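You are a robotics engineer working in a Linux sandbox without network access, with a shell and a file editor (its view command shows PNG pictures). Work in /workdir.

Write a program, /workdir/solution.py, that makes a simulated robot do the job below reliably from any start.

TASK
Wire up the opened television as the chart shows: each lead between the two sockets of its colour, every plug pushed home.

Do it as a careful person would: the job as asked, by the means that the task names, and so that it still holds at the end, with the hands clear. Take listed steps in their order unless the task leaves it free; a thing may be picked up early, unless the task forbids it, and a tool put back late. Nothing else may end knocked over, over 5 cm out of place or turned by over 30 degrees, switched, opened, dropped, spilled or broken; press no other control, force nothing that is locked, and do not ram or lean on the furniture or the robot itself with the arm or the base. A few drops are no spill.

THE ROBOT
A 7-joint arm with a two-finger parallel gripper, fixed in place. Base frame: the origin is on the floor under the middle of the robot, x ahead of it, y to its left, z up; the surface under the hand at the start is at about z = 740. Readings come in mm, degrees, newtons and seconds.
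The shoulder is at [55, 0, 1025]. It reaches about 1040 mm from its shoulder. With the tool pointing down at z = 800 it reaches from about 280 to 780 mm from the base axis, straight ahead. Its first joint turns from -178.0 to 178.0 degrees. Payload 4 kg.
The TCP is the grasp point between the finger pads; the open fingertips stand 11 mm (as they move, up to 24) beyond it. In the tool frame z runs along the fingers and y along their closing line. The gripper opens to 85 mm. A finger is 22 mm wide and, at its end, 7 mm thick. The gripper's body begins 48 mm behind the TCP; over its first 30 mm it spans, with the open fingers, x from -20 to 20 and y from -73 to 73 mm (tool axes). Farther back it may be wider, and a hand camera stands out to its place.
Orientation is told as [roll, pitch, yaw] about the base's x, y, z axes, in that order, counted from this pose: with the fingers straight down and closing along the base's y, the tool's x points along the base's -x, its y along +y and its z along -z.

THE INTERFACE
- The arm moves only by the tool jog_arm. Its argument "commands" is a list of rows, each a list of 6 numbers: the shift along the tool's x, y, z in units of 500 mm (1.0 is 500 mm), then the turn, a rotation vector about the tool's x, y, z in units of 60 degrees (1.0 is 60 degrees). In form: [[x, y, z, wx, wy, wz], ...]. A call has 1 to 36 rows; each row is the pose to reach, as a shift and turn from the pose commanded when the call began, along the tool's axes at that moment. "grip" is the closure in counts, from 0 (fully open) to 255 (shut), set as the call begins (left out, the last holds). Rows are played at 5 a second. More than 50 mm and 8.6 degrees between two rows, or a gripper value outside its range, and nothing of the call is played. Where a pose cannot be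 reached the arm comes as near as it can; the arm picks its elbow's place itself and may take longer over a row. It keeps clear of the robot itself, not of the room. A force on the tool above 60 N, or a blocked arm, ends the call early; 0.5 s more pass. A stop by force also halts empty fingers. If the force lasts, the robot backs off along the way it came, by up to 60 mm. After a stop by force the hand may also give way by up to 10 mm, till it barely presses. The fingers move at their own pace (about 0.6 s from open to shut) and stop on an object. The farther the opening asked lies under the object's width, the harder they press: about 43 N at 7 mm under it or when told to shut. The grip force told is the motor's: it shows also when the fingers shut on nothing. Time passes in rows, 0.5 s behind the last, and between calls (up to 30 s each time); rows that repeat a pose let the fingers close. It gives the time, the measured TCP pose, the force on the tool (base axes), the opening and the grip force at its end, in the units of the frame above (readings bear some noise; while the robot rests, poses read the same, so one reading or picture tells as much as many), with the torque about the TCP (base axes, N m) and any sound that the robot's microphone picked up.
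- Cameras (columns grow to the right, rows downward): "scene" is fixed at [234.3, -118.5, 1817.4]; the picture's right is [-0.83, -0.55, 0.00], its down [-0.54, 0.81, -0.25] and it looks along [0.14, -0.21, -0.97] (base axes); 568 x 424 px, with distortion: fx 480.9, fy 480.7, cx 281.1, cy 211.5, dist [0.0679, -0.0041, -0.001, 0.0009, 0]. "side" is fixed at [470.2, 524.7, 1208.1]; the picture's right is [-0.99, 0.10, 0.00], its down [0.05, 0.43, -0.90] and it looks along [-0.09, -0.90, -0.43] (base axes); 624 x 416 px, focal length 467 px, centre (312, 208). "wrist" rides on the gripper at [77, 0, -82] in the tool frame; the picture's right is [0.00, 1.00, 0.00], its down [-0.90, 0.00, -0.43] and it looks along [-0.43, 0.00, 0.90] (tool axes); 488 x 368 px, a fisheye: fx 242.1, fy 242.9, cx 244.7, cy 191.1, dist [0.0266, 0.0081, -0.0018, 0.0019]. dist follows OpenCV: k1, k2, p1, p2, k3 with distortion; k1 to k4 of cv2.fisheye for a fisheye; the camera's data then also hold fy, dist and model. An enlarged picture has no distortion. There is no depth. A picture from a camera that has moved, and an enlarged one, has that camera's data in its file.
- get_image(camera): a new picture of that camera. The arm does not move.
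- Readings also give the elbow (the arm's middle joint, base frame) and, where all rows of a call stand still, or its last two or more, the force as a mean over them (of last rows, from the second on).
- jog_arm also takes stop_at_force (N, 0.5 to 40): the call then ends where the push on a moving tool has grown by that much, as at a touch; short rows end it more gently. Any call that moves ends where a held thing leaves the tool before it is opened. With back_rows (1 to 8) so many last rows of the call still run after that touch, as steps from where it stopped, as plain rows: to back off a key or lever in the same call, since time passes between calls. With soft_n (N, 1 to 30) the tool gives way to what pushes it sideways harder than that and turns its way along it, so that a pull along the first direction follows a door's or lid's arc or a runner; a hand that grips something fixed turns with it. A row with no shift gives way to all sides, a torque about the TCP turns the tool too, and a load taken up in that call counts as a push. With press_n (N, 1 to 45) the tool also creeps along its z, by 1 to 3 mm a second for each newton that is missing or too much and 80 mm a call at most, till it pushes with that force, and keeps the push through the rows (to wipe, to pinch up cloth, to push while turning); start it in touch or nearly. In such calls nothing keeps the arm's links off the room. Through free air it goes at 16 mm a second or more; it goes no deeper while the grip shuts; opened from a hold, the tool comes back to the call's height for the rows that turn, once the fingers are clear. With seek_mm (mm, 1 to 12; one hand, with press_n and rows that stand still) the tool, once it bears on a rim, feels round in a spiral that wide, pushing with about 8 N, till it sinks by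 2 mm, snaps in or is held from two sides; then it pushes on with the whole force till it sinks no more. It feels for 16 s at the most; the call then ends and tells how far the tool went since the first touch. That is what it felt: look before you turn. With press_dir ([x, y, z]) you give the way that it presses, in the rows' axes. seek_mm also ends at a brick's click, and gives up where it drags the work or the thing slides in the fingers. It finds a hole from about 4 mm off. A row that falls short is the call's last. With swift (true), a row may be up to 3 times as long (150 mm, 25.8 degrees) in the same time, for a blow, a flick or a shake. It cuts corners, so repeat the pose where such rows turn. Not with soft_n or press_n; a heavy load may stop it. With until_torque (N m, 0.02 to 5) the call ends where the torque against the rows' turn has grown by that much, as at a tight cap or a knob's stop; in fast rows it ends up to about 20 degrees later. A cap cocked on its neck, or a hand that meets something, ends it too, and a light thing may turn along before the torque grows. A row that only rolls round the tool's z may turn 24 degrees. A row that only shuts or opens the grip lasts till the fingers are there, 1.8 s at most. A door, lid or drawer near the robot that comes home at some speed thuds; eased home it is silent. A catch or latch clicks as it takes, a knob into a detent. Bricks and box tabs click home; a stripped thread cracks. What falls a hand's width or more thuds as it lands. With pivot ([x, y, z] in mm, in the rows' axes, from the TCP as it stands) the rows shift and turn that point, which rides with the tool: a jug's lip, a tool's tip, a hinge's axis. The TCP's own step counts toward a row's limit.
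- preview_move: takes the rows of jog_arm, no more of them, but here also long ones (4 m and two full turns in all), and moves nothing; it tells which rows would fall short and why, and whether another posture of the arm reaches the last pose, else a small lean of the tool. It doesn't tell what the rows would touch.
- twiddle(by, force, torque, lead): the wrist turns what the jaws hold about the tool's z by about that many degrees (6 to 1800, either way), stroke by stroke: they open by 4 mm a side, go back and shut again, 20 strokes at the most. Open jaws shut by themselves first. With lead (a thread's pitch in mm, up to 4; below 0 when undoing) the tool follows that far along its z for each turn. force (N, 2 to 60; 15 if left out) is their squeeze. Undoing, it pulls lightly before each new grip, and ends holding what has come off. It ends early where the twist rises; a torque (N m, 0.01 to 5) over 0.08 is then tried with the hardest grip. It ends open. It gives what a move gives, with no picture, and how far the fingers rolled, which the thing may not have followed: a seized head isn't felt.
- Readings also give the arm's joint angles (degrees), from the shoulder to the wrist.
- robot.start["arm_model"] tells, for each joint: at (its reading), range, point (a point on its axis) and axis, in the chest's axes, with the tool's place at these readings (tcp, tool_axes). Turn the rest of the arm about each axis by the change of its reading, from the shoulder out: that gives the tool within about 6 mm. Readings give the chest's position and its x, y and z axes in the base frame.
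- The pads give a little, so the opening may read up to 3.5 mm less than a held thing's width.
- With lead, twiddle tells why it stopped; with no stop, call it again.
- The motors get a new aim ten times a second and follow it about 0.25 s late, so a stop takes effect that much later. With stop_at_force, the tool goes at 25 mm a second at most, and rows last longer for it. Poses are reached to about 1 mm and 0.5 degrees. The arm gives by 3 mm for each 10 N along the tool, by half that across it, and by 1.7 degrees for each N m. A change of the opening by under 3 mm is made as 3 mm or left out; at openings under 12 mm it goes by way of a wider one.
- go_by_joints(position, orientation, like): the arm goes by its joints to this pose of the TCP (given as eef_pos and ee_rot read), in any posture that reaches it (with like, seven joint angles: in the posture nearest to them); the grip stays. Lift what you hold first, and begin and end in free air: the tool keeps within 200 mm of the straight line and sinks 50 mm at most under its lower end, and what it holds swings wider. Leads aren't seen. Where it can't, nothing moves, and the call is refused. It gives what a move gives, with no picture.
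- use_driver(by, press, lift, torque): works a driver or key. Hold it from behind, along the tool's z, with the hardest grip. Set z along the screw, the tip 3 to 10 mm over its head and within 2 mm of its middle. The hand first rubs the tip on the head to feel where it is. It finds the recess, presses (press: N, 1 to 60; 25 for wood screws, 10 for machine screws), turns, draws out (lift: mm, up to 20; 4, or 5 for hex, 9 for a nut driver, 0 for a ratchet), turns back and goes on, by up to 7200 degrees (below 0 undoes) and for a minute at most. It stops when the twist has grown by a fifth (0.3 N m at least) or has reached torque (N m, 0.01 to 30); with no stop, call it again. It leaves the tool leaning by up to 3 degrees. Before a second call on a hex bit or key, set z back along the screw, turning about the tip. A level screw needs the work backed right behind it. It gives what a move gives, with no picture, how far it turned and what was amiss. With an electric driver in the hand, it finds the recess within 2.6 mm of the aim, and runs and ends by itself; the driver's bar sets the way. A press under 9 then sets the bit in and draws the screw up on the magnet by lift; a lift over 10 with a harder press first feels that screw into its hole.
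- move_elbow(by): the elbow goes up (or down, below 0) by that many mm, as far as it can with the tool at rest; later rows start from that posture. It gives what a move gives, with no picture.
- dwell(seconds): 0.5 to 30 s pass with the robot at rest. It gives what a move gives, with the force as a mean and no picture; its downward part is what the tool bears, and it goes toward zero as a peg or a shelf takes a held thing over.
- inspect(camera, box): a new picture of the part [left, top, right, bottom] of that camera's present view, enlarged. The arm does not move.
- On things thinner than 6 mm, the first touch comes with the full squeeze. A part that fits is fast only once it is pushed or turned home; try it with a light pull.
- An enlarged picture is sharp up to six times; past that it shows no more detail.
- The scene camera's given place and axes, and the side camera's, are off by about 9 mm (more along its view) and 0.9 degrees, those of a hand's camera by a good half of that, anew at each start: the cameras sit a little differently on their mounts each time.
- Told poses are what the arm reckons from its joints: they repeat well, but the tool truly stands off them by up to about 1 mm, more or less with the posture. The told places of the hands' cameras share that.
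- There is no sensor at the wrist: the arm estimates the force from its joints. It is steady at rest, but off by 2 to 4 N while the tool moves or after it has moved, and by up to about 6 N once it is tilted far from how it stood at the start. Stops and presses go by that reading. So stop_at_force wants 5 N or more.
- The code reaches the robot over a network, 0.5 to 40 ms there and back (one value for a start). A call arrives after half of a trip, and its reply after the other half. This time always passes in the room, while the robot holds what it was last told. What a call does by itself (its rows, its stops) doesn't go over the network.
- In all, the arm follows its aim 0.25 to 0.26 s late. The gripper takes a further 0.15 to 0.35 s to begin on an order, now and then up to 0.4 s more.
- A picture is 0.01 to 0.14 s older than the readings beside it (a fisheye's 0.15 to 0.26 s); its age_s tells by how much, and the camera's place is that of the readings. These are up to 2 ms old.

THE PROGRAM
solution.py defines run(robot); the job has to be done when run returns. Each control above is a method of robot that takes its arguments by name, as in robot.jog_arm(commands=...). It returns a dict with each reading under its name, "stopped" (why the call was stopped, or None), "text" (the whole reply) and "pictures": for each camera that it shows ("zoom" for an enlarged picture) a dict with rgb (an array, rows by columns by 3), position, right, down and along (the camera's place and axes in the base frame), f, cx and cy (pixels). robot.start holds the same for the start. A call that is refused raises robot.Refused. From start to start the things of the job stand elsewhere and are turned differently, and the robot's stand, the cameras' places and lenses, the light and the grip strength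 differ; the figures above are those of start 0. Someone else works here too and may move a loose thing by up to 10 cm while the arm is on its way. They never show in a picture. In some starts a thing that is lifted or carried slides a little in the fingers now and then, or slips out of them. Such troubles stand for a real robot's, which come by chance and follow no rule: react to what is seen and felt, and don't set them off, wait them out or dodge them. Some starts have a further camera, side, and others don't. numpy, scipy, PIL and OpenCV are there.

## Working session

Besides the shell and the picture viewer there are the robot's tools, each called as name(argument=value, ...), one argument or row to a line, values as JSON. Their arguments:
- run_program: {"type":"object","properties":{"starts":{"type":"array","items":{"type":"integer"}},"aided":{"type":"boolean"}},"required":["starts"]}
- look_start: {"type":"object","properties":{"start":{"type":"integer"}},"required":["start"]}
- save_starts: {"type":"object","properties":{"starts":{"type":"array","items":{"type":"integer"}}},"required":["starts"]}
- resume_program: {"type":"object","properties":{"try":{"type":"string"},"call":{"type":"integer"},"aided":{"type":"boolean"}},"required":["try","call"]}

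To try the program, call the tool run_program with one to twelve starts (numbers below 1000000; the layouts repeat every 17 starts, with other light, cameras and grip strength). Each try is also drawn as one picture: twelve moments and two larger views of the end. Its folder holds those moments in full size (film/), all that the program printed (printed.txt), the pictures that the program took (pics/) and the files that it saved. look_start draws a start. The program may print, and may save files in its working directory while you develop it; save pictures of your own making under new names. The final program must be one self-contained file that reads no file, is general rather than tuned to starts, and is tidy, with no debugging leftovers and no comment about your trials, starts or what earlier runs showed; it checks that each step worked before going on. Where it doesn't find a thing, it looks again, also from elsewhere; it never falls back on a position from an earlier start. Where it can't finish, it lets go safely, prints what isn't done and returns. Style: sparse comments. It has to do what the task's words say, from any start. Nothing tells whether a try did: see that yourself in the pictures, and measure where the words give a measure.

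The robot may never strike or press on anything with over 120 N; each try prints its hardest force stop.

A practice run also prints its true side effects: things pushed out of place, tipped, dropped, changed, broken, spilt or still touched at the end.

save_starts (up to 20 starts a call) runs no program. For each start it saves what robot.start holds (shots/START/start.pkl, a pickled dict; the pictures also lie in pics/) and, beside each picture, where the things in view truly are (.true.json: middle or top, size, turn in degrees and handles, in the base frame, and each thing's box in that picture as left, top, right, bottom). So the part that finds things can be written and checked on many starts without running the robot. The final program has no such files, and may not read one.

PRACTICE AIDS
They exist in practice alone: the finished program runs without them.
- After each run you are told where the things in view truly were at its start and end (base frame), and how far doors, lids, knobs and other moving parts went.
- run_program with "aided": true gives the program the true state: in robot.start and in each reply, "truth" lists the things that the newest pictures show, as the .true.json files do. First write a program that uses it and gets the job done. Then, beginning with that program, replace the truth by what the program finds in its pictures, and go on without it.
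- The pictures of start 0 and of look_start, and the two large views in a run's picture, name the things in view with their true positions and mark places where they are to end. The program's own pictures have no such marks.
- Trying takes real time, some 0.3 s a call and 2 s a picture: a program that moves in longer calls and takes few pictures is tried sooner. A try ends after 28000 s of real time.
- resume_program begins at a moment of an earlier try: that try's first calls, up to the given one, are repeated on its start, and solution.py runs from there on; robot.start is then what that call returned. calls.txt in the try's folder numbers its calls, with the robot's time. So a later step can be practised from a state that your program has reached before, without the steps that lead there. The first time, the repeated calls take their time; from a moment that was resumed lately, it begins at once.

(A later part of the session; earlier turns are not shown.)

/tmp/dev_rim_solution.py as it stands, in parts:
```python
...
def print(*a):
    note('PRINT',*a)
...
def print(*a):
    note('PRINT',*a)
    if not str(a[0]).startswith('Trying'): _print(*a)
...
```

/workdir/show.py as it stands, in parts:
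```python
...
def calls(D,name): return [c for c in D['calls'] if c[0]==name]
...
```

View /workdir/v/s1.png

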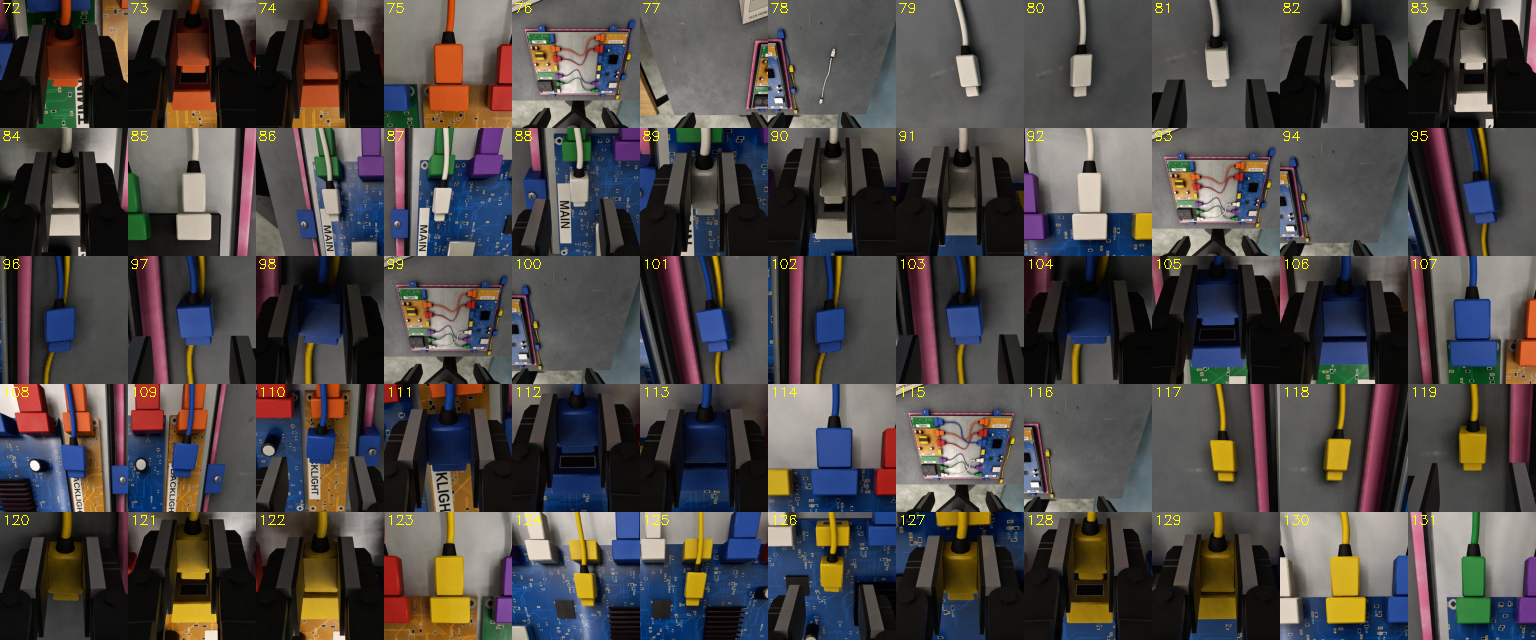

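View /workdir/v/s2.png

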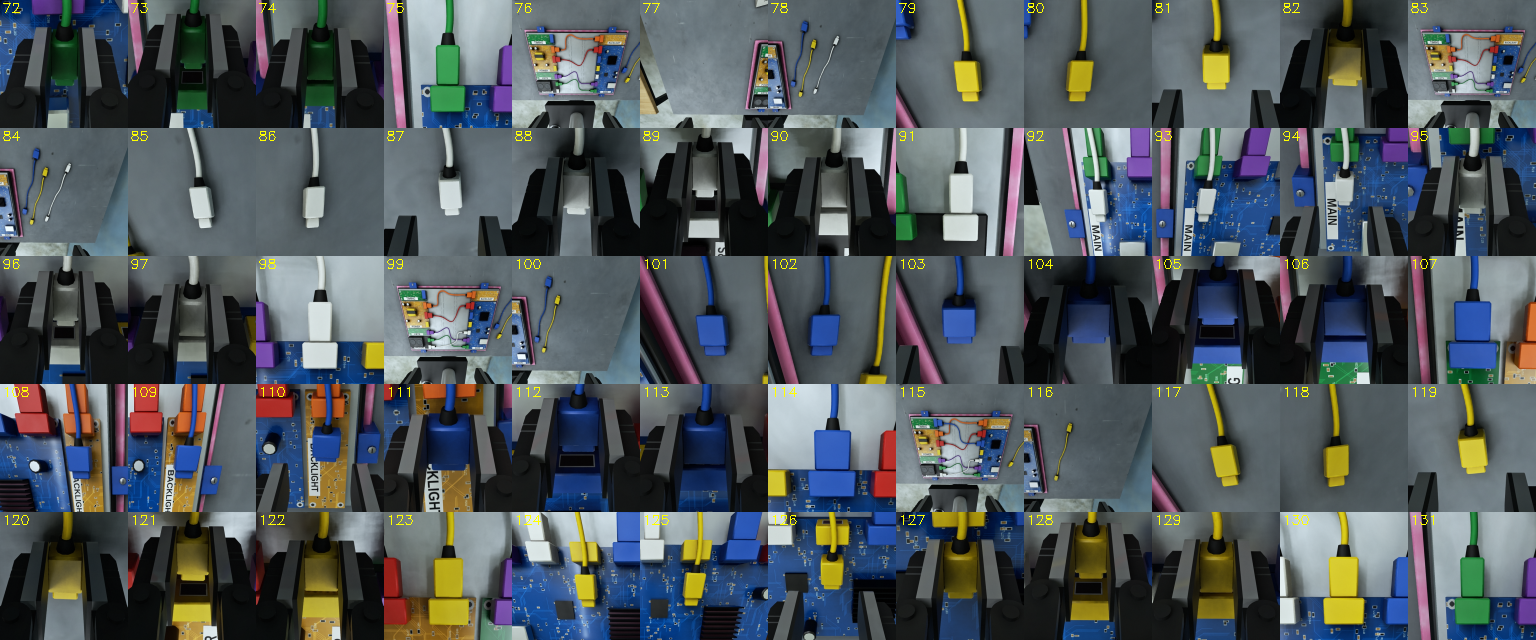

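View /workdir/v/s3.png

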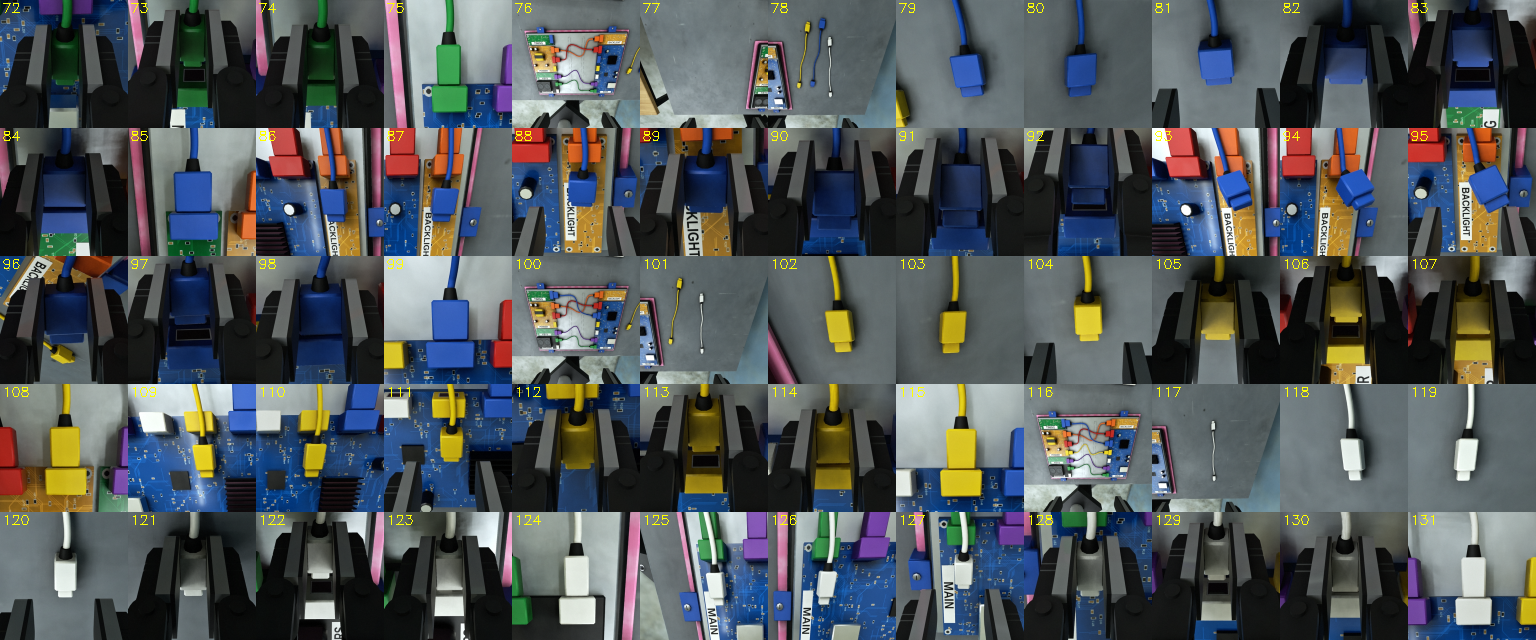

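```bash
cd /workdir && python3 - <<'EOF'
for run,k in (('044_start40800',98),('044_start40807',82)):
    L=[l.split() for l in open('runs/%s/calls.txt'%run) if l[0].isdigit()]
    idx=[i for i,l in enumerate(L) if l[3]=='inspect']
    print(run); [print('  ',*l) for l in L[idx[k]-2:idx[k+1]+1]]
EOF
head -3 runs/044_start40800/calls.txt; cp solution.py final_043.py; sed -n 1,200p src/e_arm.py | grep -n "def move" -A28
```

```text
044_start40800
   314 473.4 s jog_arm
   315 474.5 s jog_arm
   316 474.5 s inspect
   317 475.5 s jog_arm
   318 476.8 s jog_arm
   319 477.9 s jog_arm
   320 479.6 s jog_arm
   321 482.4 s jog_arm
   322 483.2 s move_elbow
   323 483.2 s inspect
044_start40807
   257 386.2 s jog_arm
   258 387.3 s jog_arm
   259 387.3 s inspect
   260 388.3 s jog_arm
   261 389.7 s jog_arm
   262 390.8 s jog_arm
   263 392.5 s jog_arm
   264 395.6 s jog_arm
   265 395.6 s inspect
1 1.1 s jog_arm
2 9.0 s go_by_joints
3 9.8 s jog_arm
111:    def move(self, *goals, speed=45, rest=0, opening=None, **options):
112-        poses, last = [], self.pose
113-        for goal in goals:
114-            poses += [self.leaned(p) for p in self.path(last, goal, speed)]
115-            last = goal
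116-        if opening is not None:
117-            options['grip'] = self.counts(opening)
118-        return self.play(poses + poses[-1:] * rest, **options)
119-
120-    def travel(self, goal, height, speed=45, **options):
121-        """Up to at least that height, across and down."""
122-        goals = [goal]
123-        if np.linalg.norm((goal.p - self.pose.p)[:2]) > 120 or not self.near(Pose(self.pose.p, goal.R), 1, 25):
124-            goals = [p.lift(height - p.p[2]) for p in (self.pose, goal) if p.p[2] < height - 5] + goals
125-        if not self.move(*goals, speed=speed, **options):
126-            self.move(self.pose.lift(max(height - self.pose.p[2], 20)))
127-            self.unwind(goal.lift(max(height - goal.p[2], 0)))
128-            if not self.move(goal, speed=speed, **options):
129-                raise Mishap('the hand cannot get to %s' % np.round(goal.p))
130-
131-    def unwind(self, goal):
132-        """Goes to a pose in free air with the elbow up."""
133-        goal = self.leaned(goal)
134-        like = [self.bearing(goal.p), 25, 0, 95, 0, 60, float(np.clip(self.twist(goal), -170, 170))]
135-        try:
136-            self.read(self.robot.go_by_joints(position=goal.p.tolist(), orientation=goal.angles()[::-1].tolist(),
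137-                                              like=[float(v) for v in like]))
138-        except self.robot.Refused:
139-            pass
```

```bash
cd /workdir && printf 'def run(robot):\n    print(robot.start["stopped"])\n    print(robot.start["text"][:700])\n' > solution.py
```

```text
(no output)
```

resume_program(
  try="044_start40800",
  call=317,
)

```text
start 40800: the program ran to its end; ended at 476 s after 0 calls; force stops 0; side effects: hn blue a is still touched; picture: runs/046_start40800/film.png
truly, at the start (base frame, mm): red lead middle [491.0, -131.0, 743.0]; red plug middle [418.0, -49.0, 746.0], turned 41.0 degrees; red plug middle [564.0, -215.0, 746.0], turned -139.0 degrees; green lead middle [648.0, -139.0, 743.0]; green plug middle [541.0, -110.0, 747.0], turned 76.0 degrees; green plug middle [753.0, -172.0, 746.0], turned -108.0 degrees; orange lead middle [567.0, -122.0, 743.0]; orange plug middle [489.0, -44.0, 746.0], turned 46.0 degrees; orange plug middle [643.0, -202.0, 746.0], turned -136.0 degrees; purple lead middle [615.0, -13.0, 743.0]; purple plug middle [526.0, 54.0, 746.0], turned 53.0 degrees; purple plug middle [702.0, -80.0, 746.0], turned -127.0 degrees; yellow lead middle [134.0, -487.0, 743.0]; yellow plug middle [58.0, -407.0, 746.0], turned 44.0 degrees; yellow plug middle [210.0, -568.0, 746.0], turned -136.0 degrees; blue lead middle [225.0, -567.0, 744.0]
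truly, at the end (base frame, mm): red lead middle [376.0, -386.0, 778.0]; red plug middle [345.0, -470.0, 785.0], turned 135.0 degrees; red plug middle [443.0, -318.0, 785.0], turned -45.0 degrees; green lead middle [296.0, -301.0, 778.0]; green plug middle [363.0, -238.0, 784.0], turned -44.0 degrees; green plug middle [211.0, -335.0, 785.0], turned 135.0 degrees; orange lead middle [403.0, -414.0, 778.0]; orange plug middle [372.0, -497.0, 785.0], turned 135.0 degrees; orange plug middle [470.0, -345.0, 784.0], turned -45.0 degrees; purple lead middle [324.0, -326.0, 777.0]; purple plug middle [389.0, -264.0, 785.0], turned -44.0 degrees; purple plug middle [237.0, -362.0, 785.0], turned 135.0 degrees; yellow lead middle [134.0, -487.0, 743.0]; yellow plug middle [58.0, -407.0, 746.0], turned 44.0 degrees; yellow plug middle [210.0, -568.0, 746.0], turned -136.0 degrees; blue lead middle [225.0, -566.0, 749.0]
None
clock: 475.5
eef_pos: [145.1, -501.7, 782.2]
ee_rot: [-6.2, -2.7, 139.7]
force: [-1.8, 1.5, 1.6]
ft_torque: [-0.36, -0.21, -0.24]
finger_gap: 20.9
grasp_force: 46.4
joint angles: [-90.6, 49.4, -14.6, 84.9, 10.1, 53.3, 33.4]
elbow: [51.0, -317.9, 1300.2]
joints allow a turn about the tool's z of: [260.0, -180.0]
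chest position: [-0.1, -0.0, 1024.7]
chest axes: [[1.0, 0.0, 0.0], [0.0, 1.0, 0.0], [0.0, 0.0, 1.0]]
```

resume_program(
  try="044_start40807",
  call=260,
)

```text
start 40807: the program ran to its end; ended at 388 s after 0 calls; force stops 0; side effects: hn yellow a is still touched; picture: runs/047_start40807/film.png
truly, at the start (base frame, mm): red lead middle [484.0, 280.0, 745.0]; red plug middle [375.0, 299.0, 747.0], turned 80.0 degrees; red plug middle [593.0, 263.0, 746.0], turned -97.0 degrees; green lead middle [462.0, 310.0, 743.0]; green plug middle [369.0, 250.0, 746.0], turned 122.0 degrees; green plug middle [556.0, 369.0, 746.0], turned -58.0 degrees; orange lead middle [465.0, 417.0, 743.0]; orange plug middle [355.0, 423.0, 746.0], turned 86.0 degrees; orange plug middle [575.0, 409.0, 746.0], turned -94.0 degrees; purple lead middle [471.0, 482.0, 743.0]; purple plug middle [361.0, 470.0, 746.0], turned 96.0 degrees; purple plug middle [581.0, 493.0, 746.0], turned -84.0 degrees; yellow lead middle [441.0, -320.0, 743.0]; yellow plug middle [335.0, -287.0, 746.0], turned 73.0 degrees; yellow plug middle [546.0, -354.0, 746.0], turned -107.0 degrees; blue lead middle [493.0, -288.0, 743.0]
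truly, at the end (base frame, mm): red lead middle [439.0, -7.0, 778.0]; red plug middle [476.0, -88.0, 784.0], turned -180.0 degrees; red plug middle [438.0, 88.0, 785.0], turned 0.0 degrees; green lead middle [314.0, -1.0, 777.0]; green plug middle [324.0, 88.0, 785.0], turned 0.0 degrees; green plug middle [286.0, -88.0, 784.0], turned 180.0 degrees; orange lead middle [511.0, 10.0, 777.0]; orange plug middle [514.0, -88.0, 784.0], turned 179.0 degrees; orange plug middle [476.0, 88.0, 784.0], turned 0.0 degrees; purple lead middle [352.0, 0.0, 777.0]; purple plug middle [362.0, 88.0, 784.0], turned 0.0 degrees; purple plug middle [324.0, -88.0, 784.0], turned -180.0 degrees; yellow lead middle [440.0, -319.0, 747.0]; yellow plug middle [335.0, -286.0, 756.0], turned 72.0 degrees; yellow plug middle [545.0, -354.0, 746.0], turned -108.0 degrees; blue lead middle [493.0, -288.0, 743.0]
None
clock: 388.3
eef_pos: [340.0, -289.0, 777.4]
ee_rot: [-3.2, 0.1, 162.4]
force: [-0.7, 0.6, -0.1]
ft_torque: [-0.12, 0.05, -0.03]
finger_gap: 16.3
grasp_force: 41.2
joint angles: [-48.4, 37.3, -0.3, 113.0, -5.0, 31.3, 34.9]
elbow: [225.0, -193.9, 1360.1]
joints allow a turn about the tool's z of: [270.0, -210.0]
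chest position: [-0.1, 0.0, 1024.9]
chest axes: [[1.0, 0.0, 0.0], [0.0, 1.0, 0.0], [0.0, 0.0, 1.0]]
```

```bash
cd /workdir && cp final_043.py solution.py && cmp solution.py runs/045_start68016/solution.py && echo restored
```

```text
restored
```

```bash
cd /workdir && printf 'def run(robot):\n    print(robot.start["stopped"])\n    print(robot.start["text"][:420])\n' > solution.py
```

```text
(no output)
```

resume_program(
  try="044_start40800",
  call=318,
)

```text
start 40800: the program ran to its end; ended at 477 s after 0 calls; force stops 0; side effects: none; picture: runs/048_start40800/film.png
truly, at the start (base frame, mm): red lead middle [491.0, -131.0, 743.0]; red plug middle [418.0, -49.0, 746.0], turned 41.0 degrees; red plug middle [564.0, -215.0, 746.0], turned -139.0 degrees; green lead middle [648.0, -139.0, 743.0]; green plug middle [541.0, -110.0, 747.0], turned 76.0 degrees; green plug middle [753.0, -172.0, 746.0], turned -108.0 degrees; orange lead middle [567.0, -122.0, 743.0]; orange plug middle [489.0, -44.0, 746.0], turned 46.0 degrees; orange plug middle [643.0, -202.0, 746.0], turned -136.0 degrees; purple lead middle [615.0, -13.0, 743.0]; purple plug middle [526.0, 54.0, 746.0], turned 53.0 degrees; purple plug middle [702.0, -80.0, 746.0], turned -127.0 degrees; yellow lead middle [134.0, -487.0, 743.0]; yellow plug middle [58.0, -407.0, 746.0], turned 44.0 degrees; yellow plug middle [210.0, -568.0, 746.0], turned -136.0 degrees; blue lead middle [225.0, -567.0, 744.0]
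truly, at the end (base frame, mm): red lead middle [376.0, -386.0, 778.0]; red plug middle [345.0, -470.0, 785.0], turned 135.0 degrees; red plug middle [443.0, -318.0, 785.0], turned -45.0 degrees; green lead middle [296.0, -301.0, 778.0]; green plug middle [363.0, -238.0, 784.0], turned -44.0 degrees; green plug middle [211.0, -335.0, 785.0], turned 135.0 degrees; orange lead middle [403.0, -414.0, 778.0]; orange plug middle [372.0, -497.0, 785.0], turned 135.0 degrees; orange plug middle [470.0, -345.0, 784.0], turned -45.0 degrees; purple lead middle [324.0, -326.0, 777.0]; purple plug middle [389.0, -264.0, 785.0], turned -44.0 degrees; purple plug middle [237.0, -362.0, 785.0], turned 135.0 degrees; yellow lead middle [134.0, -487.0, 743.0]; yellow plug middle [58.0, -407.0, 746.0], turned 44.0 degrees; yellow plug middle [210.0, -568.0, 746.0], turned -136.0 degrees; blue lead middle [225.0, -566.0, 744.0]
stopped in row 5: the held thing left the tool; the commanded pose is now the measured one
clock: 476.8
eef_pos: [159.0, -513.0, 852.1]
ee_rot: [-5.0, -0.7, 139.7]
force: [-2.5, 0.4, 0.7]
ft_torque: [-0.35, -0.37, -0.01]
finger_gap: 0.0
grasp_force: 37.2
joint angles: [-90.8, 43.6, -17.0, 81.6, 9.3, 60.1, 32.8]
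elbow: [50.0, -288.9, 1331.2]
joints allow a turn about the tool's z of: [260.0, -180.0]
chest position: [-0.1, -0.0, 1024.7]
chest axes: [[1.0, 0.0, 0.0], [0.0, 1.0, 0.0], [0.0, 0.0, 1.0]]
stopped
```

resume_program(
  try="044_start40807",
  call=261,
)

```text
start 40807: the program ran to its end; ended at 390 s after 0 calls; force stops 0; side effects: none; picture: runs/049_start40807/film.png
truly, at the start (base frame, mm): red lead middle [484.0, 280.0, 745.0]; red plug middle [375.0, 299.0, 747.0], turned 80.0 degrees; red plug middle [593.0, 263.0, 746.0], turned -97.0 degrees; green lead middle [462.0, 310.0, 743.0]; green plug middle [369.0, 250.0, 746.0], turned 122.0 degrees; green plug middle [556.0, 369.0, 746.0], turned -58.0 degrees; orange lead middle [465.0, 417.0, 743.0]; orange plug middle [355.0, 423.0, 746.0], turned 86.0 degrees; orange plug middle [575.0, 409.0, 746.0], turned -94.0 degrees; purple lead middle [471.0, 482.0, 743.0]; purple plug middle [361.0, 470.0, 746.0], turned 96.0 degrees; purple plug middle [581.0, 493.0, 746.0], turned -84.0 degrees; yellow lead middle [441.0, -320.0, 743.0]; yellow plug middle [335.0, -287.0, 746.0], turned 73.0 degrees; yellow plug middle [546.0, -354.0, 746.0], turned -107.0 degrees; blue lead middle [493.0, -288.0, 743.0]
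truly, at the end (base frame, mm): red lead middle [439.0, -7.0, 778.0]; red plug middle [476.0, -88.0, 784.0], turned -180.0 degrees; red plug middle [438.0, 88.0, 785.0], turned 0.0 degrees; green lead middle [314.0, -1.0, 777.0]; green plug middle [324.0, 88.0, 785.0], turned 0.0 degrees; green plug middle [286.0, -88.0, 784.0], turned 180.0 degrees; orange lead middle [511.0, 10.0, 777.0]; orange plug middle [514.0, -88.0, 784.0], turned 179.0 degrees; orange plug middle [476.0, 88.0, 784.0], turned 0.0 degrees; purple lead middle [352.0, 0.0, 777.0]; purple plug middle [362.0, 88.0, 784.0], turned 0.0 degrees; purple plug middle [324.0, -88.0, 784.0], turned -180.0 degrees; yellow lead middle [440.0, -319.0, 743.0]; yellow plug middle [335.0, -285.0, 746.0], turned 72.0 degrees; yellow plug middle [545.0, -354.0, 746.0], turned -108.0 degrees; blue lead middle [493.0, -288.0, 743.0]
stopped in row 5: the held thing left the tool; the commanded pose is now the measured one
clock: 389.7
eef_pos: [356.9, -294.6, 848.8]
ee_rot: [-0.6, -0.8, 162.4]
force: [-1.0, 0.0, 0.3]
ft_torque: [0.02, -0.18, -0.1]
finger_gap: 0.0
grasp_force: 33.3
joint angles: [-42.9, 29.9, 3.1, 107.4, -2.4, 43.8, 29.8]
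elbow: [211.0, -146.9, 1389.1]
joints allow a turn about the tool's z of: [260.0, -210.0]
chest position: [-0.1, 0.0, 1024.9]
chest axes: [[1.0, 0.0, 0.0], [0.0, 1.0, 0.0], [0.0, 0.0, 1.0]]
stopped in
```

```bash
cd /workdir && cp final_043.py solution.py && cmp solution.py runs/045_start68016/solution.py && echo restored
```

```text
restored
```

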